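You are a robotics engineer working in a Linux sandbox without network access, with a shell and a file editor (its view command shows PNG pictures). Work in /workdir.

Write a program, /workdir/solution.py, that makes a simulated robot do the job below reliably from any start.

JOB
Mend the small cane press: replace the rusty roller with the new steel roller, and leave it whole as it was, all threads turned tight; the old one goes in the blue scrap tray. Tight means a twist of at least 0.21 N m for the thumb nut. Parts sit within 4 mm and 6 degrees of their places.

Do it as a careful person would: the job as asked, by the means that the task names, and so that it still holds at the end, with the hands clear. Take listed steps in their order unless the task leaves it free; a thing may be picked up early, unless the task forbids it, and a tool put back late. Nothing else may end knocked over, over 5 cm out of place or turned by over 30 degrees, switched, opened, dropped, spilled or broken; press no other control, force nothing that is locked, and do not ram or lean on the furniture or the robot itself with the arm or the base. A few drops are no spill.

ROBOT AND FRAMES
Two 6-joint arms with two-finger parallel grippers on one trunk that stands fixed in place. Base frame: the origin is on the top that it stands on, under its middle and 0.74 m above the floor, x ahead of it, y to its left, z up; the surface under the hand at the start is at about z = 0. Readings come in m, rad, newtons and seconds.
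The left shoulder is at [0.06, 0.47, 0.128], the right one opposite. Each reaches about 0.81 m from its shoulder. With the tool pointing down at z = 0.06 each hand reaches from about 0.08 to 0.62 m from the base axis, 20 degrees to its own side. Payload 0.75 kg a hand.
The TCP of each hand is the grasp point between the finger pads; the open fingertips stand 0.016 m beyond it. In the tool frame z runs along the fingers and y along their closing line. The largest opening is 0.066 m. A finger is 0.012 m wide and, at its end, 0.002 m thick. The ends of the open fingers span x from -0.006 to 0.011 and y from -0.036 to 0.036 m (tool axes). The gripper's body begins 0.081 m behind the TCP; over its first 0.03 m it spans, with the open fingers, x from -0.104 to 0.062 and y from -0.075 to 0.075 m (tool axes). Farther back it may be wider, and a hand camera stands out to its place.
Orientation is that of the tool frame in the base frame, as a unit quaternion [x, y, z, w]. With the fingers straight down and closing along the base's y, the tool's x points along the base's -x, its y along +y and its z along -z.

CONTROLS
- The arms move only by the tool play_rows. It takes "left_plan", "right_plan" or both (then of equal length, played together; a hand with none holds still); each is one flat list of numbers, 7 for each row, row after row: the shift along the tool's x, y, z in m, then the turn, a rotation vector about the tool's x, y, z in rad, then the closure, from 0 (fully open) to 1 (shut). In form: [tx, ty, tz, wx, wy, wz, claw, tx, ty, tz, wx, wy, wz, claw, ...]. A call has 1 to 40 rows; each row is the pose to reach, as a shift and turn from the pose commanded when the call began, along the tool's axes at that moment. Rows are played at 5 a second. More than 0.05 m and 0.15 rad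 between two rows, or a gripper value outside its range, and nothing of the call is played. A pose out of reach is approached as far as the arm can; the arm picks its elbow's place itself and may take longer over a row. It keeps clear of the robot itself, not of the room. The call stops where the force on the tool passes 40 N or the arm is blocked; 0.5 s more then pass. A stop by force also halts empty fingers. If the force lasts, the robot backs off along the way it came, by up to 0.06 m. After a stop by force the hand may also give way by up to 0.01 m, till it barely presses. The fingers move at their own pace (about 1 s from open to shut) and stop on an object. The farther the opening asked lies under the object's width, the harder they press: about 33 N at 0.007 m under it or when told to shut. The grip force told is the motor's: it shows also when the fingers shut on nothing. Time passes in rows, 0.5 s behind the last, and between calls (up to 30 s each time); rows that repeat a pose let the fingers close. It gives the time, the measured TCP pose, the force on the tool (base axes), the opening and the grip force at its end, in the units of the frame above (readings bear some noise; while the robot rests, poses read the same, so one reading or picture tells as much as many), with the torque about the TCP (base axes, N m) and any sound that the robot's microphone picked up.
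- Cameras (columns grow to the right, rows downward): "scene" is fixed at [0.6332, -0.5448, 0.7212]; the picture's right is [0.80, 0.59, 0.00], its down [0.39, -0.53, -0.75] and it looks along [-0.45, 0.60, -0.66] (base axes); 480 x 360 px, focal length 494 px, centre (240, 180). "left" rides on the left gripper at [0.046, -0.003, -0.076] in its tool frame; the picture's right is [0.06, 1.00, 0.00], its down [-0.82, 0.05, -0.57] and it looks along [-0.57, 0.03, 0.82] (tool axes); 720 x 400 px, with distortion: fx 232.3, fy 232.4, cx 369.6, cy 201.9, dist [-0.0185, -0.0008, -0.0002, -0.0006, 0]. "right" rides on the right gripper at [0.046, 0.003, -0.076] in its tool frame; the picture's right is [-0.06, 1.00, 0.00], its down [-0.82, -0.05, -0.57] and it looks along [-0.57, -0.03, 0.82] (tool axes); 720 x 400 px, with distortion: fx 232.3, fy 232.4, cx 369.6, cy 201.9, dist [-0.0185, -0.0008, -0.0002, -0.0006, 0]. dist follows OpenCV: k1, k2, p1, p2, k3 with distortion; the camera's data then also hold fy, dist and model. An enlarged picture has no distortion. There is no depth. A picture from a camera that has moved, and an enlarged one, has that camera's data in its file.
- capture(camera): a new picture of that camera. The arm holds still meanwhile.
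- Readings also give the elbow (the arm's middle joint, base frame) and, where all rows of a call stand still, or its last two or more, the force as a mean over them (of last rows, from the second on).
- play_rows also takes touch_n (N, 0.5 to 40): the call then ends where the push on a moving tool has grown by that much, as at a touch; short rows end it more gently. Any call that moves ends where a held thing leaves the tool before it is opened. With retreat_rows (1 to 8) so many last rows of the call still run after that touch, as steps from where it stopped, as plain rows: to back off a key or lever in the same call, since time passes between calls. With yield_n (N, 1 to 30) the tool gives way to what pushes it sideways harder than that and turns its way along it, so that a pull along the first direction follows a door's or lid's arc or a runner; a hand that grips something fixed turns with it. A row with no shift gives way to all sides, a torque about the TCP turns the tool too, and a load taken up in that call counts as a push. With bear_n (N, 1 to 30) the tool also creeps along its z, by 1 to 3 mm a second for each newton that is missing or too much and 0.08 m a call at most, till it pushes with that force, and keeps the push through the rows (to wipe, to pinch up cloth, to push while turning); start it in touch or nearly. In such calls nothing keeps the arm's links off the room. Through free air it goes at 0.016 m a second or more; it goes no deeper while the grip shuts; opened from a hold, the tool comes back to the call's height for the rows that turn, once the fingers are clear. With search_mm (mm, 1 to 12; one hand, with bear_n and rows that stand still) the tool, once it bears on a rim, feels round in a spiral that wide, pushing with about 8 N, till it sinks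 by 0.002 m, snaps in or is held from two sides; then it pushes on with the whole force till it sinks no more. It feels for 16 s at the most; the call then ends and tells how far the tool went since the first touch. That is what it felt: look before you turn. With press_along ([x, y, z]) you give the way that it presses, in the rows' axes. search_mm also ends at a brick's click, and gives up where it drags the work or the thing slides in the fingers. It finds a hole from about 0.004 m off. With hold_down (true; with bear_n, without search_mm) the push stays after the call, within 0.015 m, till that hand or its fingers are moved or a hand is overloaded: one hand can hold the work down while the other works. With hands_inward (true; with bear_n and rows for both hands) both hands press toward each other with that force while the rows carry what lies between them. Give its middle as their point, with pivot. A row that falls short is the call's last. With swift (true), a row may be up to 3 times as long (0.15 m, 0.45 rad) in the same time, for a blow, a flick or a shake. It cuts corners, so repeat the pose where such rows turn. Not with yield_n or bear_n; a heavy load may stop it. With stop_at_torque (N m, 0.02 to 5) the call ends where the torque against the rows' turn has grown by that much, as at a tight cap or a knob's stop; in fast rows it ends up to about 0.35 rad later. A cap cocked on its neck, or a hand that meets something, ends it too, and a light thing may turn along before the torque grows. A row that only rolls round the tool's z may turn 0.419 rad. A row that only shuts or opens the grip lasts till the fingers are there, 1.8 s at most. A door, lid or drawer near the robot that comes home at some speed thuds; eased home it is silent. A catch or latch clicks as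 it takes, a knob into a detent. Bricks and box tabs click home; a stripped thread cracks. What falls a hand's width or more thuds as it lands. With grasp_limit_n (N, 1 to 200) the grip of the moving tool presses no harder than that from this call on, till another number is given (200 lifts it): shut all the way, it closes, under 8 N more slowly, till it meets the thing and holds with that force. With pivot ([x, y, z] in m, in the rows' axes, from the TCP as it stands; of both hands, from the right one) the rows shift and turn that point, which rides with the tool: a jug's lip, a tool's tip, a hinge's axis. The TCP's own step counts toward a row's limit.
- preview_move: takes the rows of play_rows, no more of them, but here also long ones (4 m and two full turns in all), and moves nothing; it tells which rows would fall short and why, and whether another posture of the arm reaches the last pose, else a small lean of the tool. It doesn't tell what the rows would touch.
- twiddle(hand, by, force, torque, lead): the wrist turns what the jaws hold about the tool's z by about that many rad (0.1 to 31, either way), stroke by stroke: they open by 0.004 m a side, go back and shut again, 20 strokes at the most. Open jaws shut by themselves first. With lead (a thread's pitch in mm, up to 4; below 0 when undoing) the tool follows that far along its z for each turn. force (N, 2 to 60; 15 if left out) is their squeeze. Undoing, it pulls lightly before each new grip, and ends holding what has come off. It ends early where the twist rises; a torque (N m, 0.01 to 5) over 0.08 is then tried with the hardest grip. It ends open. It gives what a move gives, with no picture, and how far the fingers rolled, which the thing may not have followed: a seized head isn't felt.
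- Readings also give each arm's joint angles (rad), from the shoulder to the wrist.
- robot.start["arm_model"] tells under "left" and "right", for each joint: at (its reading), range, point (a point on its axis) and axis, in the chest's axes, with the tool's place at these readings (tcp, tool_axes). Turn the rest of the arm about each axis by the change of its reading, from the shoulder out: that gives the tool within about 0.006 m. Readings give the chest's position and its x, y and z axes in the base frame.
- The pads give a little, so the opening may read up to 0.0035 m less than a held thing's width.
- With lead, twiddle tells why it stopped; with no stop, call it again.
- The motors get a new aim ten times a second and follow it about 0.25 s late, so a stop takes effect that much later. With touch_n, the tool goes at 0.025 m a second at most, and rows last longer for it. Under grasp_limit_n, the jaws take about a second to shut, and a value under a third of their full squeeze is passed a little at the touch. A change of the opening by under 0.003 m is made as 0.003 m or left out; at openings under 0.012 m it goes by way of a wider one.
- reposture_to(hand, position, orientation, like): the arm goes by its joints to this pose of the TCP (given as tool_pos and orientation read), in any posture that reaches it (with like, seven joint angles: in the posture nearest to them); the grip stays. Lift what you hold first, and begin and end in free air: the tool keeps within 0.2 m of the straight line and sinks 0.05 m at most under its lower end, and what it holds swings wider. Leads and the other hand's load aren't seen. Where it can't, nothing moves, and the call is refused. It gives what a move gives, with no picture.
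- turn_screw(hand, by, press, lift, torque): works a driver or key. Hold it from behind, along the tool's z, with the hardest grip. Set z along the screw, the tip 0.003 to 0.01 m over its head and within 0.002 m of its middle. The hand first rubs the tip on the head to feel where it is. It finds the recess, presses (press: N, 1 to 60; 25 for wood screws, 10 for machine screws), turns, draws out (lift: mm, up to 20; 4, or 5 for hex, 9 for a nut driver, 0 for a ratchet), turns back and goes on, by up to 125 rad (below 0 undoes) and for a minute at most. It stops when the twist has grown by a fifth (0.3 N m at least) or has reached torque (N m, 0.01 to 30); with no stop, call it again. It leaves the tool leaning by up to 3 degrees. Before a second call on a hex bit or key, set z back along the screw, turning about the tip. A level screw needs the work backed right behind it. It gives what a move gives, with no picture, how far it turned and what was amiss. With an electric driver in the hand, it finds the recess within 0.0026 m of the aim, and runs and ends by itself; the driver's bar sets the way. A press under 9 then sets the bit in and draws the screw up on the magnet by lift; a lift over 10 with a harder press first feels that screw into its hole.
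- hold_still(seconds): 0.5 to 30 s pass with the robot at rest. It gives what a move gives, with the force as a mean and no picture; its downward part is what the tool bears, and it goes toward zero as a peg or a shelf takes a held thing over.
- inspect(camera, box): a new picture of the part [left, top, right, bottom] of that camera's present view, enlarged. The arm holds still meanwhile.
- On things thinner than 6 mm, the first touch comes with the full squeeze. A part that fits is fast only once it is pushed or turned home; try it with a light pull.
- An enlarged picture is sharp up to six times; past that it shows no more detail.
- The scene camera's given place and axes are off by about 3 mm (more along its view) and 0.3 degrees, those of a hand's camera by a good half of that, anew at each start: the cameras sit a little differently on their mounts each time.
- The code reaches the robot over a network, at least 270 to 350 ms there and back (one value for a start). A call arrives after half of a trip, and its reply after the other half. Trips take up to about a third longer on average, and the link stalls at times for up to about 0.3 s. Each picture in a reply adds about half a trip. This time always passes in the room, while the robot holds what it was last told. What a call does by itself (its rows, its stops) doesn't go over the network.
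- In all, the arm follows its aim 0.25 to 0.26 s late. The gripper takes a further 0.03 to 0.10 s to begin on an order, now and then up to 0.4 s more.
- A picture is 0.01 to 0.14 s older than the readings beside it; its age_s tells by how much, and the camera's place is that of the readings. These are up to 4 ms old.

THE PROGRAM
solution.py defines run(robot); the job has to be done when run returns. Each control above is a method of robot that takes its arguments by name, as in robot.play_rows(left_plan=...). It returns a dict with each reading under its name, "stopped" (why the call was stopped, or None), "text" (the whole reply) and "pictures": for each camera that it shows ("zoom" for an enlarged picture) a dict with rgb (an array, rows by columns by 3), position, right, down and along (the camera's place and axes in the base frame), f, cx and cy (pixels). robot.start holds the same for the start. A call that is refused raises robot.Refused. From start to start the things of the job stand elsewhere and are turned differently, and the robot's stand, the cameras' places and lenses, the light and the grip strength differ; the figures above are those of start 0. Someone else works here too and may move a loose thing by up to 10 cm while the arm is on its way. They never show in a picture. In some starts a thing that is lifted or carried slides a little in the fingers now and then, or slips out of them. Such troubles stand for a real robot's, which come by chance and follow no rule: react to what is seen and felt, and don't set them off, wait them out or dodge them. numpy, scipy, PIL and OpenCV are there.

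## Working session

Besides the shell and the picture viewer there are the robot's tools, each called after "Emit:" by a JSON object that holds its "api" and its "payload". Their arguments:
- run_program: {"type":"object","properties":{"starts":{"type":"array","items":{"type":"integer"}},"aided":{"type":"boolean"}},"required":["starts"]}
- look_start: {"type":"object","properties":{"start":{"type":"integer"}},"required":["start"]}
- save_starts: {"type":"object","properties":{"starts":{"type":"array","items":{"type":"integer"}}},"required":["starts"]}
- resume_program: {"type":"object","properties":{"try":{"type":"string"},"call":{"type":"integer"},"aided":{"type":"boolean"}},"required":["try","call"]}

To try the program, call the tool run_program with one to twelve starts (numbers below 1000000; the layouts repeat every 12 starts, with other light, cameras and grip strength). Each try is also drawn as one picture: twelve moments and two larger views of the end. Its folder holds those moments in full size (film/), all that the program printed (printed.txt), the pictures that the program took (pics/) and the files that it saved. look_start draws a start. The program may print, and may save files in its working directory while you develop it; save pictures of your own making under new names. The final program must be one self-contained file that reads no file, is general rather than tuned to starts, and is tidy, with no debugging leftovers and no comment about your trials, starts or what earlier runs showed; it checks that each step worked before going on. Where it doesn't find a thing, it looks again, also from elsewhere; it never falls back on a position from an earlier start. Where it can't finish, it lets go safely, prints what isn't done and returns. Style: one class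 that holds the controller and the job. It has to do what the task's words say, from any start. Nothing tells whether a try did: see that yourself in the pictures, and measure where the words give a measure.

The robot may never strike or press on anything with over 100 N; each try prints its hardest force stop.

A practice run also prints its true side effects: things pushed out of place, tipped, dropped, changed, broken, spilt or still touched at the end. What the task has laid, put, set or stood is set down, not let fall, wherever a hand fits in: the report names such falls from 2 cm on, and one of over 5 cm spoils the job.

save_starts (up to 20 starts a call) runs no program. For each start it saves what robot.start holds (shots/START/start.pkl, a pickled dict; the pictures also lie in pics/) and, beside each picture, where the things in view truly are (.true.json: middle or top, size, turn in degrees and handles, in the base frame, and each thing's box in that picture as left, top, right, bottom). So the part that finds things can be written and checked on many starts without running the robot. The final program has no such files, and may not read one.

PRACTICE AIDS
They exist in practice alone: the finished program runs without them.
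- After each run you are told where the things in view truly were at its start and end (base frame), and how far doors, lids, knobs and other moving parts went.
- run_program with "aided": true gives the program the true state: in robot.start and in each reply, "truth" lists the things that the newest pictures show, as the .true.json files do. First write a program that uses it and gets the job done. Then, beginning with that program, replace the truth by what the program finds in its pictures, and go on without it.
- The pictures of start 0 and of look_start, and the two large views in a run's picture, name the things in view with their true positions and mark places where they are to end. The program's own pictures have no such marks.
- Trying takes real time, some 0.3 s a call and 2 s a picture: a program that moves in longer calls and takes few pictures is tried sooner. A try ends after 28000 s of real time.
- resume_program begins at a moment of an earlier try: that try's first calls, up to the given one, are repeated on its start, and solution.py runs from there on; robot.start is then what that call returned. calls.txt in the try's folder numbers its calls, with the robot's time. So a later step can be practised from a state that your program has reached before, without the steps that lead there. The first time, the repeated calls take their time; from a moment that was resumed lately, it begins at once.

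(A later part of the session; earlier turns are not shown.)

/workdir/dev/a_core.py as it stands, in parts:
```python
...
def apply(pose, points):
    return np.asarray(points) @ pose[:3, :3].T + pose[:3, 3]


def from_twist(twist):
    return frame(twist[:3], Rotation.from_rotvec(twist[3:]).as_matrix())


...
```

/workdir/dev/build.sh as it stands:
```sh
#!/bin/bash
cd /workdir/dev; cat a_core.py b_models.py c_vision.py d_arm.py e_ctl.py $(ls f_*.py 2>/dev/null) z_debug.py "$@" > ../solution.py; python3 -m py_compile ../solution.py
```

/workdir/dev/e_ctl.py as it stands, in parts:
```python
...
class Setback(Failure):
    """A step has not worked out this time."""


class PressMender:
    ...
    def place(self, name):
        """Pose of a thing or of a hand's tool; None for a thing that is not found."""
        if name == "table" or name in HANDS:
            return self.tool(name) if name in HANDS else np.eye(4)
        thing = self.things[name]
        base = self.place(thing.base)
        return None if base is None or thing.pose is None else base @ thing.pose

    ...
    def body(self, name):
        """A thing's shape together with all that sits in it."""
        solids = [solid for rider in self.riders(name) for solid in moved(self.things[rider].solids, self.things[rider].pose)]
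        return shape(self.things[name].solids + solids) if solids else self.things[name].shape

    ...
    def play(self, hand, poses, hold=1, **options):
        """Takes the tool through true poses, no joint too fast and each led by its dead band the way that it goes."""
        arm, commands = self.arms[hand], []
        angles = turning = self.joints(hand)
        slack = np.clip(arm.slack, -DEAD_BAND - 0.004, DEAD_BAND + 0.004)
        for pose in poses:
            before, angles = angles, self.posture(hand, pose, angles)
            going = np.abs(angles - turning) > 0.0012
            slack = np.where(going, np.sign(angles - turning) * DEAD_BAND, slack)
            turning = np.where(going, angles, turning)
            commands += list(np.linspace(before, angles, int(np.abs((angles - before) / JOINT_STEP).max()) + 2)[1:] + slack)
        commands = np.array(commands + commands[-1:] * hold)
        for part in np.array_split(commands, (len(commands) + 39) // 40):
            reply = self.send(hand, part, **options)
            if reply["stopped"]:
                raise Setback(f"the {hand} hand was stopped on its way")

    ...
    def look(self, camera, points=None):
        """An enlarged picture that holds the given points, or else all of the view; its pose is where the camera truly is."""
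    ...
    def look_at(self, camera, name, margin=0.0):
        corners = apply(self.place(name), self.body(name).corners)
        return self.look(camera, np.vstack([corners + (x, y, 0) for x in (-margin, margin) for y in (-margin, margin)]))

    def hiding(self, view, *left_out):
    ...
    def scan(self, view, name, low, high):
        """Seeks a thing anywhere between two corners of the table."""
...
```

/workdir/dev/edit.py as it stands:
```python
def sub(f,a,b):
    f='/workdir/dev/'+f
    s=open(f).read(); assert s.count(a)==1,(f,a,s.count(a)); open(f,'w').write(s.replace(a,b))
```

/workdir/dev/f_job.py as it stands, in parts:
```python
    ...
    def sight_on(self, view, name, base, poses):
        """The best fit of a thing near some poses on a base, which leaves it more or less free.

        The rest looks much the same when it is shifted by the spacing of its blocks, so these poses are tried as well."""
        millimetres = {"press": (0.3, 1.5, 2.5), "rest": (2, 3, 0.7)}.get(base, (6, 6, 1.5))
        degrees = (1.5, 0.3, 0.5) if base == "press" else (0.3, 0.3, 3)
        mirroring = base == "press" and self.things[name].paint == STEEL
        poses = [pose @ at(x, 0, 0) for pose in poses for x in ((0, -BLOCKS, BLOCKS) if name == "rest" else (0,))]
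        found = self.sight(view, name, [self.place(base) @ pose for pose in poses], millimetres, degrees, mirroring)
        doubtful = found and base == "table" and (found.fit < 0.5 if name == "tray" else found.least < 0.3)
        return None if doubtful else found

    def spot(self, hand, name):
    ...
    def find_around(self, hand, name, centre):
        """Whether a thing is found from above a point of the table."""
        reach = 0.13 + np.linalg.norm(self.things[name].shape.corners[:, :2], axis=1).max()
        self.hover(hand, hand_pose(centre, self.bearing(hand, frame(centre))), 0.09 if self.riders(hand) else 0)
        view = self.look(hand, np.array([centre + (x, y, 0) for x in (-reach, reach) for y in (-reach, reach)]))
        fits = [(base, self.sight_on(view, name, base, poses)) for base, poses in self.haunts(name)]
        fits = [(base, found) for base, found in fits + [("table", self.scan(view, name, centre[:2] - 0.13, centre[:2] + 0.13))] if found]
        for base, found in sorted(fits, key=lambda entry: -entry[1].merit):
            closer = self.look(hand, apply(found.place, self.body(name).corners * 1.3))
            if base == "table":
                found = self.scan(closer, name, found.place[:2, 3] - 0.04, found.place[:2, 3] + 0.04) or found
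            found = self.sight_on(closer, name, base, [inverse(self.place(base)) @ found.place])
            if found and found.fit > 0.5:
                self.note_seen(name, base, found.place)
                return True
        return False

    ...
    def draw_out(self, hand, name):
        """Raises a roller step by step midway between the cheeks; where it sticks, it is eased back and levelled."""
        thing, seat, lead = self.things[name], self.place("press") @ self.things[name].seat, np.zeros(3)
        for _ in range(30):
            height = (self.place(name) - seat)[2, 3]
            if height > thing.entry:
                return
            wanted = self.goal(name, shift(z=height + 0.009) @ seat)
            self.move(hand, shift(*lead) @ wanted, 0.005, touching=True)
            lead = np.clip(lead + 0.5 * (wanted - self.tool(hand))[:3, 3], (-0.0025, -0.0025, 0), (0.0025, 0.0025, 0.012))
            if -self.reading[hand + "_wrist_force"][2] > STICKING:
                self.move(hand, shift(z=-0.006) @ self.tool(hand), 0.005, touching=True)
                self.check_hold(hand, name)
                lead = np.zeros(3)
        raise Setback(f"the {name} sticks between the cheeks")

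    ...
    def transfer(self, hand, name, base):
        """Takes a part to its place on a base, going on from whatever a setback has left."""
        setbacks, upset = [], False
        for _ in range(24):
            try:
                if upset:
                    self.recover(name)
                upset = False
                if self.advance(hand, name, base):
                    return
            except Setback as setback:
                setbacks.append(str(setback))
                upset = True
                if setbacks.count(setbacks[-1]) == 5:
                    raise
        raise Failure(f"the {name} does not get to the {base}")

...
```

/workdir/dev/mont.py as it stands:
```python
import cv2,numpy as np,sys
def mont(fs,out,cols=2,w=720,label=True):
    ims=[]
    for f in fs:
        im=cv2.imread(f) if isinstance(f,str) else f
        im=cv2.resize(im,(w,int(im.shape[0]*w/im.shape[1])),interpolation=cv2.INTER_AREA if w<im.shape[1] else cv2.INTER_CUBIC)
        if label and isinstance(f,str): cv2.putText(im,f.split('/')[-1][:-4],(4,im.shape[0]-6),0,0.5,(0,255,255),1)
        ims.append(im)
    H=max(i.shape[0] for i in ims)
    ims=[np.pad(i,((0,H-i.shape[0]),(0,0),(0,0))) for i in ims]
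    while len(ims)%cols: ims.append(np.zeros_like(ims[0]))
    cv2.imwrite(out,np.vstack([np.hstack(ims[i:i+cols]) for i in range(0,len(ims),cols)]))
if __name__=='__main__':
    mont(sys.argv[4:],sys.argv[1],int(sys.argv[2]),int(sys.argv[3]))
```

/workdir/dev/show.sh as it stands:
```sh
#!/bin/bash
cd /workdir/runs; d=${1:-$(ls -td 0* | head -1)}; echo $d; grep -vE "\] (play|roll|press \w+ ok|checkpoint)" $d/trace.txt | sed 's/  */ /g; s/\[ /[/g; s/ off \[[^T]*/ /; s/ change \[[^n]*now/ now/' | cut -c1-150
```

Emit:
{"api": "run_program", "payload": {"starts": [0,7,10,8,4,5], "aided": true}}

```text
start 0: the program ran to its end; ended at 1468 s after 700 calls; force stops 0; side effects: none; picture: runs/029_start0/film.png
truly, at the start (base frame, m): new steel roller middle [0.174, -0.241, 0.036], turned 66.0 degrees; dark top roller middle [0.22, 0.003, 0.116], turned 90.0 degrees; press bridge middle [0.22, 0.0, 0.15], turned 90.0 degrees; thumb nut middle [0.244, -0.058, 0.162], turned 90.0 degrees; thumb nut middle [0.196, 0.058, 0.162], turned 90.0 degrees; rusty roller middle [0.22, 0.003, 0.066], turned 90.0 degrees; blue scrap tray inside top [0.196, 0.25, 0.004], turned 90.0 degrees; blue scrap tray middle [0.196, 0.25, 0.018], turned 90.0 degrees; roller rest middle [0.1, -0.215, 0.021], turned 66.0 degrees
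truly, at the end (base frame, m): new steel roller middle [0.22, 0.004, 0.066], turned 90.0 degrees; dark top roller middle [0.22, 0.003, 0.116], turned 90.0 degrees; press bridge middle [0.22, 0.0, 0.15], turned 90.0 degrees; thumb nut middle [0.244, -0.058, 0.162], turned 24.0 degrees; thumb nut middle [0.196, 0.058, 0.162], turned 47.0 degrees; rusty roller middle [0.196, 0.251, 0.027], turned 90.0 degrees; blue scrap tray inside top [0.196, 0.25, 0.004], turned 90.0 degrees; blue scrap tray middle [0.196, 0.25, 0.018], turned 90.0 degrees
The press is mended and the rusty roller lies in the scrap tray.

start 7: the program ran to its end; ended at 909 s after 436 calls; force stops 0; side effects: none; picture: runs/029_start7/film.png
truly, at the start (base frame, m): new steel roller middle [0.25, -0.265, 0.036], turned 74.0 degrees; dark top roller middle [0.17, 0.003, 0.116], turned 90.0 degrees; press bridge middle [0.17, 0.0, 0.15], turned 90.0 degrees; thumb nut middle [0.194, -0.058, 0.162], turned 90.0 degrees; thumb nut middle [0.146, 0.058, 0.162], turned 90.0 degrees; rusty roller middle [0.17, 0.003, 0.066], turned 90.0 degrees; blue scrap tray inside top [0.209, 0.265, 0.004], turned 85.0 degrees; blue scrap tray middle [0.209, 0.265, 0.018], turned 85.0 degrees; roller rest middle [0.174, -0.248, 0.021], turned 74.0 degrees
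truly, at the end (base frame, m): new steel roller middle [0.25, -0.265, 0.036], turned 74.0 degrees; dark top roller middle [0.175, -0.243, 0.038], turned 74.0 degrees; press bridge middle [0.284, 0.004, 0.026], turned 90.0 degrees; thumb nut middle [0.272, -0.122, 0.012], turned 31.0 degrees; thumb nut middle [0.283, 0.106, 0.012], turned 61.0 degrees; rusty roller middle [0.073, 0.246, 0.023], turned 85.0 degrees; blue scrap tray inside top [0.209, 0.265, 0.004], turned 85.0 degrees; blue scrap tray middle [0.209, 0.265, 0.018], turned 85.0 degrees; roller rest middle [0.174, -0.248, 0.021], turned 74.0 degrees
Gave up because the rusty roller does not go down to its place. Not done: rusty roller to the tray, new roller to the press, top roller to the press, bridge to the press, front nut to the press, back nut to the press

start 10: the program ran to its end; ended at 1864 s after 805 calls; force stops 0; side effects: none; picture: runs/029_start10/film.png
truly, at the start (base frame, m): new steel roller middle [0.238, -0.248, 0.036], turned 89.0 degrees; dark top roller middle [0.17, -0.047, 0.116], turned 90.0 degrees; press bridge middle [0.17, -0.05, 0.15], turned 90.0 degrees; thumb nut middle [0.194, -0.108, 0.162], turned 90.0 degrees; thumb nut middle [0.146, 0.008, 0.162], turned 90.0 degrees; rusty roller middle [0.17, -0.047, 0.066], turned 90.0 degrees; blue scrap tray inside top [0.157, 0.248, 0.004], turned 68.0 degrees; roller rest middle [0.16, -0.251, 0.021], turned 89.0 degrees; blue scrap tray middle [0.157, 0.248, 0.018], turned 68.0 degrees
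truly, at the end (base frame, m): new steel roller middle [0.17, -0.048, 0.066], turned 90.0 degrees; dark top roller middle [0.17, -0.047, 0.116], turned 90.0 degrees; press bridge middle [0.17, -0.051, 0.15], turned 90.0 degrees; thumb nut middle [0.194, -0.108, 0.162], turned 54.0 degrees; thumb nut middle [0.277, 0.069, 0.016], turned 31.0 degrees; rusty roller middle [0.16, 0.248, 0.027], turned 68.0 degrees; blue scrap tray inside top [0.157, 0.248, 0.004], turned 68.0 degrees; roller rest middle [0.158, -0.253, 0.021], turned 88.0 degrees; blue scrap tray middle [0.157, 0.248, 0.018], turned 68.0 degrees
Gave up because the back nut is not where it was. Not done: back nut to the press

start 8: the program ran to its end; ended at 1559 s after 728 calls; force stops 0; side effects: none; picture: runs/029_start8/film.png
truly, at the start (base frame, m): new steel roller middle [0.276, -0.288, 0.036], turned 89.0 degrees; dark top roller middle [0.17, -0.047, 0.116], turned 90.0 degrees; press bridge middle [0.17, -0.05, 0.15], turned 90.0 degrees; thumb nut middle [0.194, -0.108, 0.162], turned 90.0 degrees; thumb nut middle [0.146, 0.008, 0.162], turned 90.0 degrees; rusty roller middle [0.17, -0.047, 0.066], turned 90.0 degrees; blue scrap tray inside top [0.119, 0.22, 0.004], turned 72.0 degrees; roller rest middle [0.198, -0.293, 0.021], turned 89.0 degrees; blue scrap tray middle [0.119, 0.22, 0.018], turned 72.0 degrees
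truly, at the end (base frame, m): new steel roller middle [0.17, -0.046, 0.066], turned 90.0 degrees; dark top roller middle [0.17, -0.045, 0.116], turned 90.0 degrees; press bridge middle [0.17, -0.05, 0.15], turned 90.0 degrees; thumb nut middle [0.194, -0.108, 0.162], turned 56.0 degrees; thumb nut middle [0.146, 0.008, 0.162], turned 17.0 degrees; rusty roller middle [0.121, 0.22, 0.027], turned 72.0 degrees; blue scrap tray inside top [0.119, 0.22, 0.004], turned 72.0 degrees; roller rest middle [0.196, -0.294, 0.021], turned 89.0 degrees; blue scrap tray middle [0.119, 0.22, 0.018], turned 72.0 degrees
The press is mended and the rusty roller lies in the scrap tray.

start 4: the program ran to its end; ended at 1835 s after 824 calls; force stops 0; side effects: none; picture: runs/029_start4/film.png
truly, at the start (base frame, m): new steel roller middle [0.225, -0.237, 0.036], turned 86.0 degrees; dark top roller middle [0.17, -0.047, 0.116], turned 90.0 degrees; press bridge middle [0.17, -0.05, 0.15], turned 90.0 degrees; thumb nut middle [0.194, -0.108, 0.162], turned 90.0 degrees; thumb nut middle [0.146, 0.008, 0.162], turned 90.0 degrees; rusty roller middle [0.17, -0.047, 0.066], turned 90.0 degrees; blue scrap tray inside top [0.223, 0.211, 0.004], turned 92.0 degrees; roller rest middle [0.146, -0.237, 0.021], turned 86.0 degrees; blue scrap tray middle [0.223, 0.211, 0.018], turned 92.0 degrees
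truly, at the end (base frame, m): new steel roller middle [0.17, -0.046, 0.066], turned 90.0 degrees; dark top roller middle [0.17, -0.045, 0.116], turned 90.0 degrees; press bridge middle [0.17, -0.05, 0.15], turned 90.0 degrees; thumb nut middle [0.194, -0.108, 0.162], turned -65.0 degrees; thumb nut middle [0.146, 0.008, 0.162], turned 18.0 degrees; rusty roller middle [0.223, 0.212, 0.027], turned 92.0 degrees; blue scrap tray inside top [0.223, 0.211, 0.004], turned 92.0 degrees; blue scrap tray middle [0.223, 0.211, 0.018], turned 92.0 degrees; roller rest middle [0.145, -0.238, 0.021], turned 86.0 degrees
The press is mended and the rusty roller lies in the scrap tray.

start 5: the program ran to its end; ended at 1506 s after 726 calls; force stops 0; side effects: none; picture: runs/029_start5/film.png
truly, at the start (base frame, m): new steel roller middle [0.144, -0.251, 0.036], turned 93.0 degrees; dark top roller middle [0.17, -0.047, 0.116], turned 90.0 degrees; press bridge middle [0.17, -0.05, 0.15], turned 90.0 degrees; thumb nut middle [0.194, -0.108, 0.162], turned 90.0 degrees; thumb nut middle [0.146, 0.008, 0.162], turned 90.0 degrees; rusty roller middle [0.17, -0.047, 0.066], turned 90.0 degrees; blue scrap tray inside top [0.229, 0.263, 0.004], turned 105.0 degrees; blue scrap tray middle [0.229, 0.263, 0.018], turned 105.0 degrees; roller rest middle [0.067, -0.261, 0.021], turned 93.0 degrees
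truly, at the end (base frame, m): new steel roller middle [0.17, -0.046, 0.066], turned 90.0 degrees; dark top roller middle [0.17, -0.046, 0.116], turned 90.0 degrees; press bridge middle [0.17, -0.05, 0.15], turned 90.0 degrees; thumb nut middle [0.194, -0.108, 0.162], turned 25.0 degrees; thumb nut middle [0.146, 0.008, 0.162], turned 17.0 degrees; rusty roller middle [0.229, 0.263, 0.027], turned 105.0 degrees; blue scrap tray inside top [0.229, 0.263, 0.004], turned 105.0 degrees; blue scrap tray middle [0.229, 0.263, 0.018], turned 105.0 degrees; roller rest middle [0.067, -0.264, 0.021], turned 93.0 degrees
The press is mended and the rusty roller lies in the scrap tray.
```

```bash
cd /workdir/dev; ./show.sh 029_start7 | awk -F'[][]' '$2>=318 && $2<=375' | sed 's/rusty roller //' | cut -c1-120;  ./show.sh 029_start10 | awk -F'[][]' '$2>=730' | sed 's/T\[24 -58 162\]\/54\/0//; s/back nut //' | grep -v REJ | cut -c1-110 | head -16; cd ../runs; for s in 0 4 5 8; do echo $s $(grep SETBACK 029_start$s/trace.txt | grep -v "test " | sed 's/ T\[.*//; s/SETBACK the //' | tr '\n' ';'); done
```

```text
[320] sight left tray fit 0.70 least 0.06 paint 0.83 len 313 at [36.4 227.5 0.4] yaw -5.2 T[39 265 18]/85/0
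[320] SETBACK the tray has moved T[91 285 231]/99/11
[323] held fit 0.89 least 0.60 n 5 now [5.4 -0. -2. ] tilt 3.3 at [91.3 281.8 233. ] T[91 285 231]/99/11
[325] sight left tray fit 0.71 least 0.03 paint 0.94 len 360 at [36.8 233.1 0.2] yaw -5.1 T[39 265 18]/85/0
[328] held fit 0.87 least 0.53 n 5 now [5.2 -0. -2.2] tilt 3.2 at [37.2 231.1 77.6] T[36 234 76]/85/11
[338] held fit 0.89 least 0.59 n 5 now [6.5 -0.1 -3.9] tilt 10.2 at [36.6 230.5 36.4] T[36 233 34]/85/13
[339] ended 8.8 [36.6 230.5 36.4] T[36 233 34]/85/13
[339] SETBACK the does not go down to its place T[36 233 34]/85/13
[342] held fit 0.83 least 0.45 n 5 now [6.4 -0.1 -3.8] tilt 10.2 at [37. 229.6 173.6] T[37 233 172]/84/13
[345] sight left tray fit 0.60 least 0.03 paint 0.94 len 420 at [37. 233.7 0.1] yaw -5.1 T[39 265 18]/85/0
[348] held fit 0.86 least 0.49 n 9 now [6.4 0. -3.9] tilt 10.0 at [37.7 231.2 82.4] T[37 234 81]/85/12
[358] held fit 0.85 least 0.53 n 5 now [7. -0.1 -5.2] tilt 16.9 at [36.7 229.8 36.1] T[36 233 34]/85/13
[359] ended 8.5 [36.7 229.8 36.1] T[36 233 34]/85/13
[359] SETBACK the does not go down to its place T[36 233 34]/85/13
[362] held fit 0.86 least 0.60 n 5 now [6.9 0. -5. ] tilt 16.8 at [37.5 230.8 173.5] T[37 234 172]/85/12
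[365] sight left tray fit 0.60 least 0.03 paint 0.94 len 432 at [37.3 234. 0.1] yaw -5.1 T[39 265 18]/85/0
[368] held fit 0.90 least 0.72 n 5 now [6.9 0.1 -5.2] tilt 16.5 at [38.6 230.3 80.6] T[38 234 79]/85/11
[730] sight right none  T[165 212 15]/131/93
[733] sight left none  T[165 212 15]/131/93
[733] sight left fit 0.71 least 0.70 paint 0.84 len 136 at [153.9 206.9 15.6] yaw 120.0  T[165 212 15]/131/93
[734] sight left fit 0.44 least 0.38 paint 0.73 len 396 at [183. 223.4 15.4] yaw -59.1  T[165 212 15]/131/93
[734] sight left fit 0.58 least 0.53 paint 0.73 len 401 at [182.7 223.8 16.6] yaw -58.7  T[165 212 15]/131/93
[737] sight left fit 0.44 least 0.33 paint 0.69 len 525 at [182.4 222.9 15.8] yaw -58.7  T[165 212 15]/131/93
[739] sight left fit 0.59 least 0.46 paint 0.68 len 606 at [183.5 223.7 15.8] yaw -58.9  T[165 212 15]/131/93
[745] held fit 0.45 least 0.43 n 25 now [6.7 -0.2 3.4] tilt 68.8 at [181. 227.4 181.9]  T[163 215 180]/122/90
[750] held fit 0.51 least 0.49 n 5 now [6.7 -0.2 3.5] tilt 68.7 at [102.7 126.7 23.9]  T[90 133 37]/110/131
[754] ended -0.6 [104.7 124.4 5.4]  T[92 131 19]/114/139
[758] SETBACK the is not where it was  T[105 118 12]/94/180
[764] sight left fit 0.52 least 0.50 paint 0.57 len 192 at [111.1 111.3 5.9] yaw -141.0  T[105 118 12]/94/180
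[765] sight left fit 0.48 least 0.47 paint 0.62 len 701 at [104.5 118.4 26.2] yaw -26.3  T[105 118 12]/94/180
[765] sight left fit 0.58 least 0.57 paint 0.62 len 701 at [104.2 118.9 27.9] yaw -26.0  T[105 118 12]/94/180
[768] sight left fit 0.59 least 0.58 paint 0.63 len 560 at [104.1 118.9 27.9] yaw -26.0  T[105 118 12]/94/180
[770] sight left fit 0.66 least 0.66 paint 0.90 len 616 at [104.5 118.6 25.9] yaw -26.0  T[105 118 12]/94/180
0 [223] rest has moved;[307] tray has moved;[340] rest has moved;[426] rest has moved;
4 [225] rest has moved;[230] rest has moved;[308] tray is not where it was;[345] rest is not where it was;[432] rest is not where it was;
5 [232] rest is not where it was;[316] tray has moved;[321] tray has moved;[355] rest has moved;[444] rest is not where it was;
8 [223] rest is not where it was;[312] tray is not where it was;[348] rest is not where it was;[441] rest has moved;
```

```bash
cd /workdir/dev;  ./show.sh 029_start10 | awk -F'[][]' '$2>=770' | sed 's/T\[24 -58 162\]\/54\/0//; s/back nut //' | grep -E "SETB|ended" | cut -c1-110; ./show.sh 029_start10 | grep -E "SETB|DROPPED back" | awk -F'[][]' '$2>=600 && $2<770' | cut -c1-110; cd ../runs/029_start10; python3 ../../dev/mont.py /tmp/b.png 3 460 $(ls s733* | tail -1) $(ls s734* | tail -1) s739* $(ls s765* | tail -1) $(ls s* | tail -2) && echo made
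```

```text
[785] ended 1.3 [104.8 123.7 26.7]  T[110 114 19]/69/118
[789] SETBACK the is not where it was  T[107 119 16]/31/90
[802] SETBACK the is not where it was  T[107 119 16]/31/90
[660] SETBACK the back nut is not where it was T[24 -58 162]/54/0 T[140 201 12]/32/0
[680] DROPPED back nut from 31 T[24 -58 162]/54/0 T[165 212 15]/131/93
[680] SETBACK test drop T[24 -58 162]/54/0 T[165 212 15]/131/93
[693] SETBACK the back nut is not where it was T[24 -58 162]/54/0 T[165 212 15]/131/93
[758] SETBACK the back nut is not where it was T[24 -58 162]/54/0 T[105 118 12]/94/180Traceback (most recent call last):
  File "/workdir/runs/029_start10/../../dev/mont.py", line 14, in <module>
    mont(sys.argv[4:],sys.argv[1],int(sys.argv[2]),int(sys.argv[3]))
    ~~~~^^^^^^^^^^^^^^^^^^^^^^^^^^^^^^^^^^^^^^^^^^^^^^^^^^^^^^^^^^^^
  File "/workdir/runs/029_start10/../../dev/mont.py", line 6, in mont
    im=cv2.resize(im,(w,int(im.shape[0]*w/im.shape[1])),interpolation=cv2.INTER_AREA if w<im.shape[1] else cv2.INTER_CUBIC)
                            ^^^^^^^^
AttributeError: 'NoneType' object has no attribute 'shape'
```

```bash
cd /workdir/runs/029_start10; python3 ../../dev/mont.py /tmp/b.png 3 460 $(ls s733*.jpg | tail -1) $(ls s734*.jpg | tail -1) s739*.jpg $(ls s765*.jpg | tail -1) $(ls s80*.jpg | tail -2) && echo made; cd /workdir/dev; ./show.sh 029_start10 | awk -F'[][]' '($2>=789 || ($2>=686 && $2<=700))' | sed 's/T\[24 -58 162\]\/54\/0//; s/back nut //' | cut -c1-110
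```

```text
made
[686] sight left none  T[165 212 15]/131/93
[686] sight left fit 0.57 least 0.56 paint 0.82 len 157 at [155.3 204.8 15.6] yaw 127.8  T[165 212 15]/131/93
[687] sight left fit 0.47 least 0.38 paint 0.90 len 407 at [153.3 207.3 20.9] yaw 122.2  T[165 212 15]/131/93
[687] sight left fit 0.49 least 0.36 paint 0.91 len 432 at [153. 207.4 21.5] yaw 121.8  T[165 212 15]/131/93
[689] sight left none  T[165 212 15]/131/93
[689] sight left fit 0.71 least 0.66 paint 0.82 len 159 at [154.1 206.9 15.6] yaw 120.5  T[165 212 15]/131/93
[690] sight left fit 0.51 least 0.43 paint 0.73 len 415 at [182.2 225. 19.3] yaw -58.3  T[165 212 15]/131/93
[690] sight left fit 0.52 least 0.43 paint 0.73 len 416 at [182.1 225.1 19.8] yaw -58.3  T[165 212 15]/131/93
[693] sight left fit 0.38 least 0.28 paint 0.70 len 536 at [182. 223. 19.2] yaw -58.9  T[165 212 15]/131/93
[693] SETBACK the is not where it was  T[165 212 15]/131/93
[698] sight left none  T[165 212 15]/131/93
[698] sight left fit 0.71 least 0.68 paint 0.82 len 114 at [154.2 206.4 15.6] yaw 120.5  T[165 212 15]/131/93
[699] sight left fit 0.52 least 0.46 paint 0.73 len 491 at [183.2 224.4 14.9] yaw -58.6  T[165 212 15]/131/93
[699] sight left fit 0.44 least 0.38 paint 0.73 len 445 at [182.3 224.5 17.9] yaw -58.2  T[165 212 15]/131/93
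[789] sight left fit 0.37 least 0.28 paint 0.91 len 171 at [100.1 132.3 26.6] yaw -10.0  T[107 119 16]/31/90
[789] SETBACK the is not where it was  T[107 119 16]/31/90
[795] sight left REJECTED fit 0.24 least 0.11 paint 0.12 len 76 at [-24.1 59.2 153.7] yaw 0.0  T[107 119 16]/3
[795] sight left fit 0.67 least 0.64 paint 0.85 len 189 at [100.3 130.7 15.8] yaw 29.6  T[107 119 16]/31/90
[796] sight left fit 0.42 least 0.39 paint 0.91 len 608 at [100.3 130.4 15. ] yaw 30.5  T[107 119 16]/31/90
[796] sight left fit 0.44 least 0.41 paint 0.91 len 610 at [100.5 130.2 14.2] yaw 30.7  T[107 119 16]/31/90
[798] sight left none  T[107 119 16]/31/90
[798] sight left fit 0.65 least 0.61 paint 0.98 len 197 at [100.1 131. 16.4] yaw 29.5  T[107 119 16]/31/90
[799] sight left fit 0.55 least 0.54 paint 0.77 len 487 at [116.9 101.9 17.5] yaw -149.6  T[107 119 16]/31/90
[799] sight left fit 0.54 least 0.44 paint 0.77 len 530 at [116.9 102.1 18.5] yaw -149.3  T[107 119 16]/31/90
[802] sight left fit 0.40 least 0.29 paint 0.70 len 541 at [116.5 102.4 18.1] yaw -149.3  T[107 119 16]/31/90
[802] SETBACK the is not where it was  T[107 119 16]/31/90
```

View /tmp/b.png

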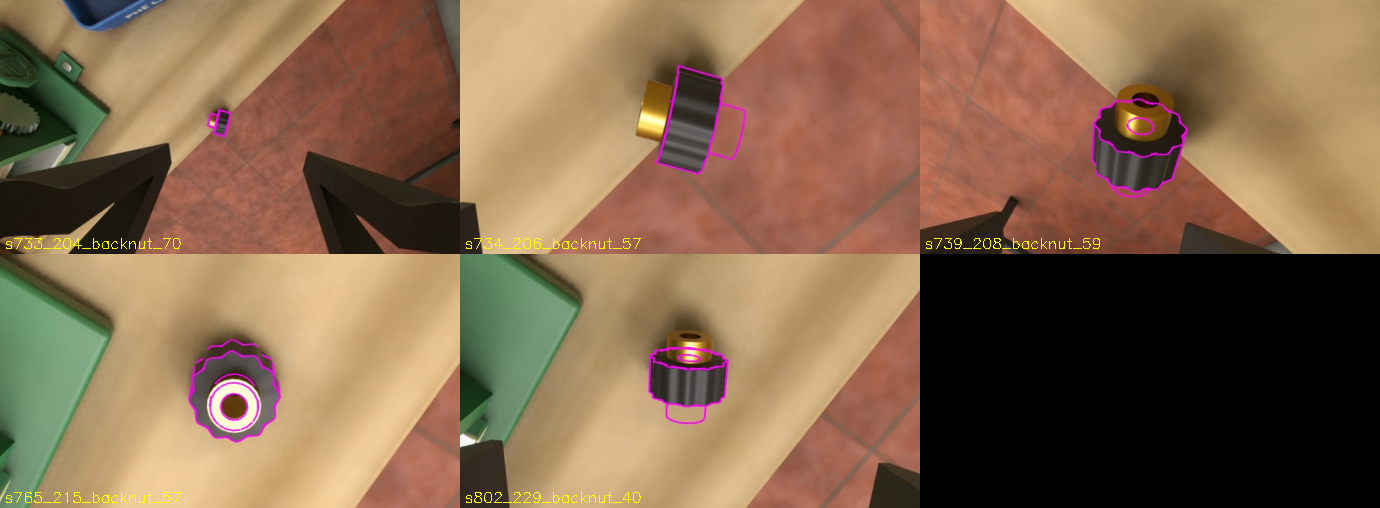

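```bash
cd /workdir/dev; cat > _e.py <<'E'
from edit import sub
sub('f_job.py', '''            closer = self.look(hand, apply(found.place, self.body(name).corners * 1.3))
            if base == "table":
                found = self.scan(closer, name, found.place[:2, 3] - 0.04, found.place[:2, 3] + 0.04) or found
''', '''            closer = self.look(hand, widened(apply(found.place, self.body(name).corners), 0.025))
''')
sub('f_job.py', '''        view = self.look(hand, np.array([centre + (x, y, 0) for x in (-reach, reach) for y in (-reach, reach)]))
''', '''        view = self.look(hand, widened(centre, reach))
''')
sub('e_ctl.py', '''        corners = apply(self.place(name), self.body(name).corners)
        return self.look(camera, np.vstack([corners + (x, y, 0) for x in (-margin, margin) for y in (-margin, margin)]))
''', '''        return self.look(camera, widened(apply(self.place(name), self.body(name).corners), margin))
''')
sub('a_core.py', '''def from_twist(twist):''', '''def widened(points, margin):
    return np.vstack([points + (x, y, 0) for x in (-margin, margin) for y in (-margin, margin)])


def from_twist(twist):''')
sub('f_job.py', '''        doubtful = found and base == "table" and (found.fit < 0.5 if name == "tray" else found.least < 0.3)
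        return None if doubtful else found
''', '''        return None if found and base == "table" and found.least < (0.2 if name == "tray" else 0.3) else found
''')
sub('e_ctl.py', '''    """A step has not worked out this time."""
''', '''    """A step has not worked out this time; it is given up when the same has happened so often."""
    limit = 8


class Bump(Setback):
    """A move has been stopped."""
    limit = 4
''')
sub('e_ctl.py', '''raise Setback(f"the {hand} hand was stopped on its way")''', '''raise Bump(f"the {hand} hand was stopped on its way")''')
sub('f_job.py', '''setbacks.count(setbacks[-1]) == 5:''', '''setbacks.count(setbacks[-1]) == setback.limit:''')
sub('f_job.py', '''        for _ in range(24):
            try:''', '''        for _ in range(30):
            try:''')
E
python3 _e.py && ./build.sh x_none.py && echo ok
```

```text
ok
```

Emit:
{"api": "run_program", "payload": {"starts": [36,37,38,39,40,41,42,43,44,45,46,47]}}

```text
start 36: the program ran to its end; ended at 1087 s after 303 calls; force stops 0; side effects: none; picture: runs/030_start36/film.png
truly, at the start (base frame, m): new steel roller middle [0.174, -0.241, 0.036], turned 66.0 degrees; dark top roller middle [0.22, 0.003, 0.116], turned 90.0 degrees; press bridge middle [0.22, 0.0, 0.15], turned 90.0 degrees; thumb nut middle [0.244, -0.058, 0.162], turned 90.0 degrees; thumb nut middle [0.196, 0.058, 0.162], turned 90.0 degrees; rusty roller middle [0.22, 0.003, 0.066], turned 90.0 degrees; blue scrap tray inside top [0.196, 0.25, 0.004], turned 90.0 degrees; blue scrap tray middle [0.196, 0.25, 0.018], turned 90.0 degrees; roller rest middle [0.1, -0.215, 0.021], turned 66.0 degrees
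truly, at the end (base frame, m): new steel roller middle [0.174, -0.241, 0.036], turned 66.0 degrees; dark top roller middle [0.22, 0.003, 0.116], turned 90.0 degrees; press bridge middle [0.22, 0.0, 0.15], turned 90.0 degrees; thumb nut middle [0.244, -0.058, 0.162], turned 90.0 degrees; thumb nut middle [0.325, 0.126, 0.012], turned 60.0 degrees; rusty roller middle [0.22, 0.003, 0.066], turned 90.0 degrees; blue scrap tray inside top [0.196, 0.25, 0.004], turned 90.0 degrees; blue scrap tray middle [0.196, 0.25, 0.018], turned 90.0 degrees
Gave up because the front nut is not where it was. Not done: front nut to the table, bridge to the table, top roller to the rest, rusty roller to the tray, new roller to the press, top roller to the press, bridge to the press, front nut to the press, back nut to the press

start 37: the program ran to its end; ended at 1153 s after 506 calls; force stops 0; side effects: none; picture: runs/030_start37/film.png
truly, at the start (base frame, m): new steel roller middle [0.227, -0.327, 0.036], turned 62.0 degrees; dark top roller middle [0.17, -0.047, 0.116], turned 90.0 degrees; press bridge middle [0.17, -0.05, 0.15], turned 90.0 degrees; thumb nut middle [0.194, -0.108, 0.162], turned 90.0 degrees; thumb nut middle [0.146, 0.008, 0.162], turned 90.0 degrees; rusty roller middle [0.17, -0.047, 0.066], turned 90.0 degrees; blue scrap tray inside top [0.15, 0.248, 0.004], turned 114.0 degrees; roller rest middle [0.155, -0.295, 0.021], turned 62.0 degrees; blue scrap tray middle [0.15, 0.248, 0.018], turned 114.0 degrees
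truly, at the end (base frame, m): new steel roller middle [0.17, -0.046, 0.066], turned 90.0 degrees; dark top roller middle [0.17, -0.046, 0.116], turned 90.0 degrees; press bridge middle [0.171, -0.05, 0.15], turned 90.0 degrees; thumb nut middle [0.194, -0.108, 0.162], turned -4.0 degrees; thumb nut middle [0.146, 0.008, 0.162], turned 77.0 degrees; rusty roller middle [0.148, 0.246, 0.027], turned 114.0 degrees; blue scrap tray inside top [0.15, 0.248, 0.004], turned 114.0 degrees; roller rest middle [0.155, -0.296, 0.021], turned 62.0 degrees; blue scrap tray middle [0.15, 0.248, 0.018], turned 114.0 degrees
The press is mended and the rusty roller lies in the scrap tray.

start 38: the program ran to its end; ended at 1209 s after 518 calls; force stops 0; side effects: none; picture: runs/030_start38/film.png
truly, at the start (base frame, m): new steel roller middle [0.112, -0.22, 0.036], turned 96.0 degrees; dark top roller middle [0.17, 0.003, 0.116], turned 90.0 degrees; press bridge middle [0.17, 0.0, 0.15], turned 90.0 degrees; thumb nut middle [0.194, -0.058, 0.162], turned 90.0 degrees; thumb nut middle [0.146, 0.058, 0.162], turned 90.0 degrees; rusty roller middle [0.17, 0.003, 0.066], turned 90.0 degrees; blue scrap tray inside top [0.22, 0.292, 0.004], turned 83.0 degrees; blue scrap tray middle [0.22, 0.292, 0.018], turned 83.0 degrees; roller rest middle [0.035, -0.234, 0.021], turned 96.0 degrees
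truly, at the end (base frame, m): new steel roller middle [0.17, 0.004, 0.066], turned 90.0 degrees; dark top roller middle [0.17, 0.004, 0.116], turned 90.0 degrees; press bridge middle [0.17, -0.001, 0.15], turned 90.0 degrees; thumb nut middle [0.194, -0.058, 0.162], turned 25.0 degrees; thumb nut middle [0.146, 0.058, 0.162], turned 49.0 degrees; rusty roller middle [0.224, 0.29, 0.027], turned 82.0 degrees; blue scrap tray inside top [0.221, 0.292, 0.004], turned 83.0 degrees; blue scrap tray middle [0.221, 0.292, 0.018], turned 83.0 degrees
The press is mended and the rusty roller lies in the scrap tray.

start 39: the program ran to its end; ended at 1193 s after 520 calls; force stops 0; side effects: none; picture: runs/030_start39/film.png
truly, at the start (base frame, m): new steel roller middle [0.206, -0.275, 0.036], turned 87.0 degrees; dark top roller middle [0.17, -0.047, 0.116], turned 90.0 degrees; press bridge middle [0.17, -0.05, 0.15], turned 90.0 degrees; thumb nut middle [0.194, -0.108, 0.162], turned 90.0 degrees; thumb nut middle [0.146, 0.008, 0.162], turned 90.0 degrees; rusty roller middle [0.17, -0.047, 0.066], turned 90.0 degrees; blue scrap tray inside top [0.156, 0.195, 0.004], turned 88.0 degrees; roller rest middle [0.127, -0.276, 0.021], turned 87.0 degrees; blue scrap tray middle [0.156, 0.195, 0.018], turned 88.0 degrees
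truly, at the end (base frame, m): new steel roller middle [0.17, -0.046, 0.066], turned 90.0 degrees; dark top roller middle [0.17, -0.045, 0.116], turned 90.0 degrees; press bridge middle [0.171, -0.051, 0.15], turned 90.0 degrees; thumb nut middle [0.194, -0.108, 0.162], turned 25.0 degrees; thumb nut middle [0.146, 0.008, 0.162], turned 18.0 degrees; rusty roller middle [0.157, 0.197, 0.027], turned 87.0 degrees; blue scrap tray inside top [0.156, 0.195, 0.004], turned 88.0 degrees; roller rest middle [0.127, -0.276, 0.021], turned 87.0 degrees
The press is mended and the rusty roller lies in the scrap tray.

start 40: the program ran to its end; ended at 1216 s after 529 calls; force stops 0; side effects: none; picture: runs/030_start40/film.png
truly, at the start (base frame, m): new steel roller middle [0.225, -0.237, 0.036], turned 86.0 degrees; dark top roller middle [0.17, -0.046, 0.116], turned 90.0 degrees; press bridge middle [0.17, -0.05, 0.15], turned 90.0 degrees; thumb nut middle [0.194, -0.108, 0.162], turned 90.0 degrees; thumb nut middle [0.146, 0.008, 0.162], turned 90.0 degrees; rusty roller middle [0.17, -0.046, 0.066], turned 90.0 degrees; blue scrap tray inside top [0.223, 0.212, 0.004], turned 92.0 degrees; roller rest middle [0.146, -0.237, 0.021], turned 86.0 degrees; blue scrap tray middle [0.223, 0.212, 0.018], turned 92.0 degrees
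truly, at the end (base frame, m): new steel roller middle [0.17, -0.046, 0.066], turned 90.0 degrees; dark top roller middle [0.17, -0.046, 0.116], turned 90.0 degrees; press bridge middle [0.17, -0.05, 0.15], turned 90.0 degrees; thumb nut middle [0.194, -0.108, 0.162], turned 25.0 degrees; thumb nut middle [0.146, 0.008, 0.162], turned 17.0 degrees; rusty roller middle [0.222, 0.213, 0.027], turned 92.0 degrees; blue scrap tray inside top [0.223, 0.211, 0.004], turned 92.0 degrees; roller rest middle [0.146, -0.237, 0.021], turned 86.0 degrees; blue scrap tray middle [0.223, 0.211, 0.018], turned 92.0 degrees
The press is mended and the rusty roller lies in the scrap tray.

start 41: the program ran to its end; ended at 1265 s after 552 calls; force stops 0; side effects: none; picture: runs/030_start41/film.png
truly, at the start (base frame, m): new steel roller middle [0.144, -0.251, 0.036], turned 93.0 degrees; dark top roller middle [0.17, -0.047, 0.116], turned 90.0 degrees; press bridge middle [0.17, -0.05, 0.15], turned 90.0 degrees; thumb nut middle [0.194, -0.108, 0.162], turned 90.0 degrees; thumb nut middle [0.146, 0.008, 0.162], turned 90.0 degrees; rusty roller middle [0.17, -0.047, 0.066], turned 90.0 degrees; blue scrap tray inside top [0.229, 0.263, 0.004], turned 105.0 degrees; blue scrap tray middle [0.229, 0.263, 0.018], turned 105.0 degrees; roller rest middle [0.067, -0.261, 0.021], turned 93.0 degrees
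truly, at the end (base frame, m): new steel roller middle [0.17, -0.047, 0.066], turned 90.0 degrees; dark top roller middle [0.17, -0.047, 0.116], turned 90.0 degrees; press bridge middle [0.17, -0.051, 0.15], turned 90.0 degrees; thumb nut middle [0.194, -0.108, 0.162], turned 17.0 degrees; thumb nut middle [0.146, 0.008, 0.162], turned -13.0 degrees; rusty roller middle [0.231, 0.263, 0.027], turned 104.0 degrees; blue scrap tray inside top [0.229, 0.263, 0.004], turned 105.0 degrees; blue scrap tray middle [0.229, 0.263, 0.018], turned 105.0 degrees; roller rest middle [0.067, -0.261, 0.021], turned 93.0 degrees
The press is mended and the rusty roller lies in the scrap tray.

start 42: the program ran to its end; ended at 1330 s after 597 calls; force stops 0; side effects: none; picture: runs/030_start42/film.png
truly, at the start (base frame, m): new steel roller middle [0.319, -0.171, 0.036], turned 101.0 degrees; dark top roller middle [0.22, 0.004, 0.116], turned 90.0 degrees; press bridge middle [0.22, 0.0, 0.15], turned 90.0 degrees; thumb nut middle [0.244, -0.058, 0.162], turned 90.0 degrees; thumb nut middle [0.196, 0.058, 0.162], turned 90.0 degrees; rusty roller middle [0.22, 0.004, 0.066], turned 90.0 degrees; blue scrap tray inside top [0.158, 0.259, 0.004], turned 107.0 degrees; blue scrap tray middle [0.158, 0.259, 0.018], turned 107.0 degrees; roller rest middle [0.244, -0.191, 0.021], turned 101.0 degrees
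truly, at the end (base frame, m): new steel roller middle [0.22, 0.002, 0.066], turned 90.0 degrees; dark top roller middle [0.22, 0.003, 0.116], turned 90.0 degrees; press bridge middle [0.221, -0.001, 0.15], turned 90.0 degrees; thumb nut middle [0.244, -0.058, 0.162], turned 11.0 degrees; thumb nut middle [0.196, 0.058, 0.162], turned 108.0 degrees; rusty roller middle [0.159, 0.259, 0.027], turned 107.0 degrees; blue scrap tray inside top [0.158, 0.259, 0.004], turned 107.0 degrees; blue scrap tray middle [0.158, 0.259, 0.018], turned 107.0 degrees; roller rest middle [0.241, -0.191, 0.021], turned 100.0 degrees
The press is mended and the rusty roller lies in the scrap tray.

start 43: the program ran to its end; ended at 1259 s after 550 calls; force stops 0; side effects: none; picture: runs/030_start43/film.png
truly, at the start (base frame, m): new steel roller middle [0.25, -0.265, 0.036], turned 74.0 degrees; dark top roller middle [0.17, 0.003, 0.116], turned 90.0 degrees; press bridge middle [0.17, 0.0, 0.15], turned 90.0 degrees; thumb nut middle [0.194, -0.058, 0.162], turned 90.0 degrees; thumb nut middle [0.146, 0.058, 0.162], turned 90.0 degrees; rusty roller middle [0.17, 0.003, 0.066], turned 90.0 degrees; blue scrap tray inside top [0.209, 0.265, 0.004], turned 85.0 degrees; roller rest middle [0.174, -0.248, 0.021], turned 74.0 degrees; blue scrap tray middle [0.209, 0.265, 0.018], turned 85.0 degrees
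truly, at the end (base frame, m): new steel roller middle [0.17, 0.004, 0.066], turned 90.0 degrees; dark top roller middle [0.17, 0.004, 0.116], turned 90.0 degrees; press bridge middle [0.17, 0.0, 0.15], turned 90.0 degrees; thumb nut middle [0.194, -0.058, 0.162], turned 25.0 degrees; thumb nut middle [0.146, 0.058, 0.162], turned 15.0 degrees; rusty roller middle [0.21, 0.266, 0.027], turned 85.0 degrees; blue scrap tray inside top [0.209, 0.265, 0.004], turned 85.0 degrees; blue scrap tray middle [0.209, 0.265, 0.018], turned 85.0 degrees; roller rest middle [0.173, -0.248, 0.021], turned 74.0 degrees
The press is mended and the rusty roller lies in the scrap tray.

start 44: the program ran to its end; ended at 1291 s after 575 calls; force stops 0; side effects: none; picture: runs/030_start44/film.png
truly, at the start (base frame, m): new steel roller middle [0.276, -0.288, 0.036], turned 89.0 degrees; dark top roller middle [0.17, -0.047, 0.116], turned 90.0 degrees; press bridge middle [0.17, -0.05, 0.15], turned 90.0 degrees; thumb nut middle [0.194, -0.108, 0.162], turned 90.0 degrees; thumb nut middle [0.146, 0.008, 0.162], turned 90.0 degrees; rusty roller middle [0.17, -0.047, 0.066], turned 90.0 degrees; blue scrap tray inside top [0.119, 0.22, 0.004], turned 72.0 degrees; roller rest middle [0.198, -0.293, 0.021], turned 89.0 degrees; blue scrap tray middle [0.119, 0.22, 0.018], turned 72.0 degrees
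truly, at the end (base frame, m): new steel roller middle [0.17, -0.045, 0.066], turned 90.0 degrees; dark top roller middle [0.17, -0.046, 0.116], turned 90.0 degrees; press bridge middle [0.17, -0.049, 0.15], turned 90.0 degrees; thumb nut middle [0.194, -0.108, 0.162], turned -34.0 degrees; thumb nut middle [0.146, 0.008, 0.162], turned 17.0 degrees; rusty roller middle [0.124, 0.22, 0.027], turned 72.0 degrees; blue scrap tray inside top [0.119, 0.22, 0.004], turned 72.0 degrees; roller rest middle [0.197, -0.293, 0.021], turned 89.0 degrees; blue scrap tray middle [0.119, 0.22, 0.018], turned 72.0 degrees
The press is mended and the rusty roller lies in the scrap tray.

start 45: the program ran to its end; ended at 1246 s after 538 calls; force stops 0; side effects: none; picture: runs/030_start45/film.png
truly, at the start (base frame, m): new steel roller middle [0.222, -0.238, 0.036], turned 83.0 degrees; dark top roller middle [0.22, -0.046, 0.116], turned 90.0 degrees; press bridge middle [0.22, -0.05, 0.15], turned 90.0 degrees; thumb nut middle [0.244, -0.108, 0.162], turned 90.0 degrees; thumb nut middle [0.196, 0.008, 0.162], turned 90.0 degrees; rusty roller middle [0.22, -0.046, 0.066], turned 90.0 degrees; blue scrap tray inside top [0.122, 0.238, 0.004], turned 89.0 degrees; roller rest middle [0.144, -0.234, 0.021], turned 83.0 degrees; blue scrap tray middle [0.122, 0.238, 0.018], turned 89.0 degrees
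truly, at the end (base frame, m): new steel roller middle [0.22, -0.045, 0.066], turned 90.0 degrees; dark top roller middle [0.22, -0.048, 0.116], turned 90.0 degrees; press bridge middle [0.22, -0.051, 0.15], turned 90.0 degrees; thumb nut middle [0.244, -0.108, 0.162], turned 26.0 degrees; thumb nut middle [0.196, 0.008, 0.162], turned 34.0 degrees; rusty roller middle [0.122, 0.237, 0.027], turned 90.0 degrees; blue scrap tray inside top [0.122, 0.238, 0.004], turned 89.0 degrees; blue scrap tray middle [0.122, 0.238, 0.018], turned 89.0 degrees; roller rest middle [0.144, -0.234, 0.021], turned 83.0 degrees
The press is mended and the rusty roller lies in the scrap tray.

start 46: the program ran to its end; ended at 1256 s after 540 calls; force stops 0; side effects: none; picture: runs/030_start46/film.png
truly, at the start (base frame, m): new steel roller middle [0.238, -0.248, 0.036], turned 89.0 degrees; dark top roller middle [0.17, -0.047, 0.116], turned 90.0 degrees; press bridge middle [0.17, -0.05, 0.15], turned 90.0 degrees; thumb nut middle [0.194, -0.108, 0.162], turned 90.0 degrees; thumb nut middle [0.146, 0.008, 0.162], turned 90.0 degrees; rusty roller middle [0.17, -0.047, 0.066], turned 90.0 degrees; blue scrap tray inside top [0.157, 0.248, 0.004], turned 68.0 degrees; roller rest middle [0.16, -0.251, 0.021], turned 89.0 degrees; blue scrap tray middle [0.157, 0.248, 0.018], turned 68.0 degrees
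truly, at the end (base frame, m): new steel roller middle [0.17, -0.047, 0.066], turned 90.0 degrees; dark top roller middle [0.17, -0.046, 0.116], turned 90.0 degrees; press bridge middle [0.17, -0.05, 0.15], turned 90.0 degrees; thumb nut middle [0.194, -0.108, 0.162], turned 26.0 degrees; thumb nut middle [0.146, 0.008, 0.162], turned 17.0 degrees; rusty roller middle [0.157, 0.248, 0.027], turned 68.0 degrees; blue scrap tray inside top [0.157, 0.248, 0.004], turned 68.0 degrees; roller rest middle [0.16, -0.253, 0.021], turned 88.0 degrees; blue scrap tray middle [0.157, 0.248, 0.018], turned 68.0 degrees
The press is mended and the rusty roller lies in the scrap tray.

start 47: the program ran to its end; ended at 1265 s after 561 calls; force stops 0; side effects: none; picture: runs/030_start47/film.png
truly, at the start (base frame, m): new steel roller middle [0.3, -0.291, 0.036], turned 77.0 degrees; dark top roller middle [0.22, 0.004, 0.116], turned 90.0 degrees; press bridge middle [0.22, 0.0, 0.15], turned 90.0 degrees; thumb nut middle [0.244, -0.058, 0.162], turned 90.0 degrees; thumb nut middle [0.196, 0.058, 0.162], turned 90.0 degrees; rusty roller middle [0.22, 0.004, 0.066], turned 90.0 degrees; blue scrap tray inside top [0.257, 0.271, 0.004], turned 86.0 degrees; blue scrap tray middle [0.257, 0.271, 0.018], turned 86.0 degrees; roller rest middle [0.223, -0.278, 0.021], turned 77.0 degrees
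truly, at the end (base frame, m): new steel roller middle [0.22, 0.004, 0.066], turned 90.0 degrees; dark top roller middle [0.22, 0.003, 0.116], turned 90.0 degrees; press bridge middle [0.22, -0.001, 0.15], turned 90.0 degrees; thumb nut middle [0.244, -0.058, 0.162], turned -5.0 degrees; thumb nut middle [0.196, 0.058, 0.162], turned 49.0 degrees; rusty roller middle [0.259, 0.269, 0.027], turned 85.0 degrees; blue scrap tray inside top [0.257, 0.271, 0.004], turned 86.0 degrees; roller rest middle [0.223, -0.278, 0.021], turned 77.0 degrees; blue scrap tray middle [0.257, 0.271, 0.018], turned 86.0 degrees
The press is mended and the rusty roller lies in the scrap tray.
```

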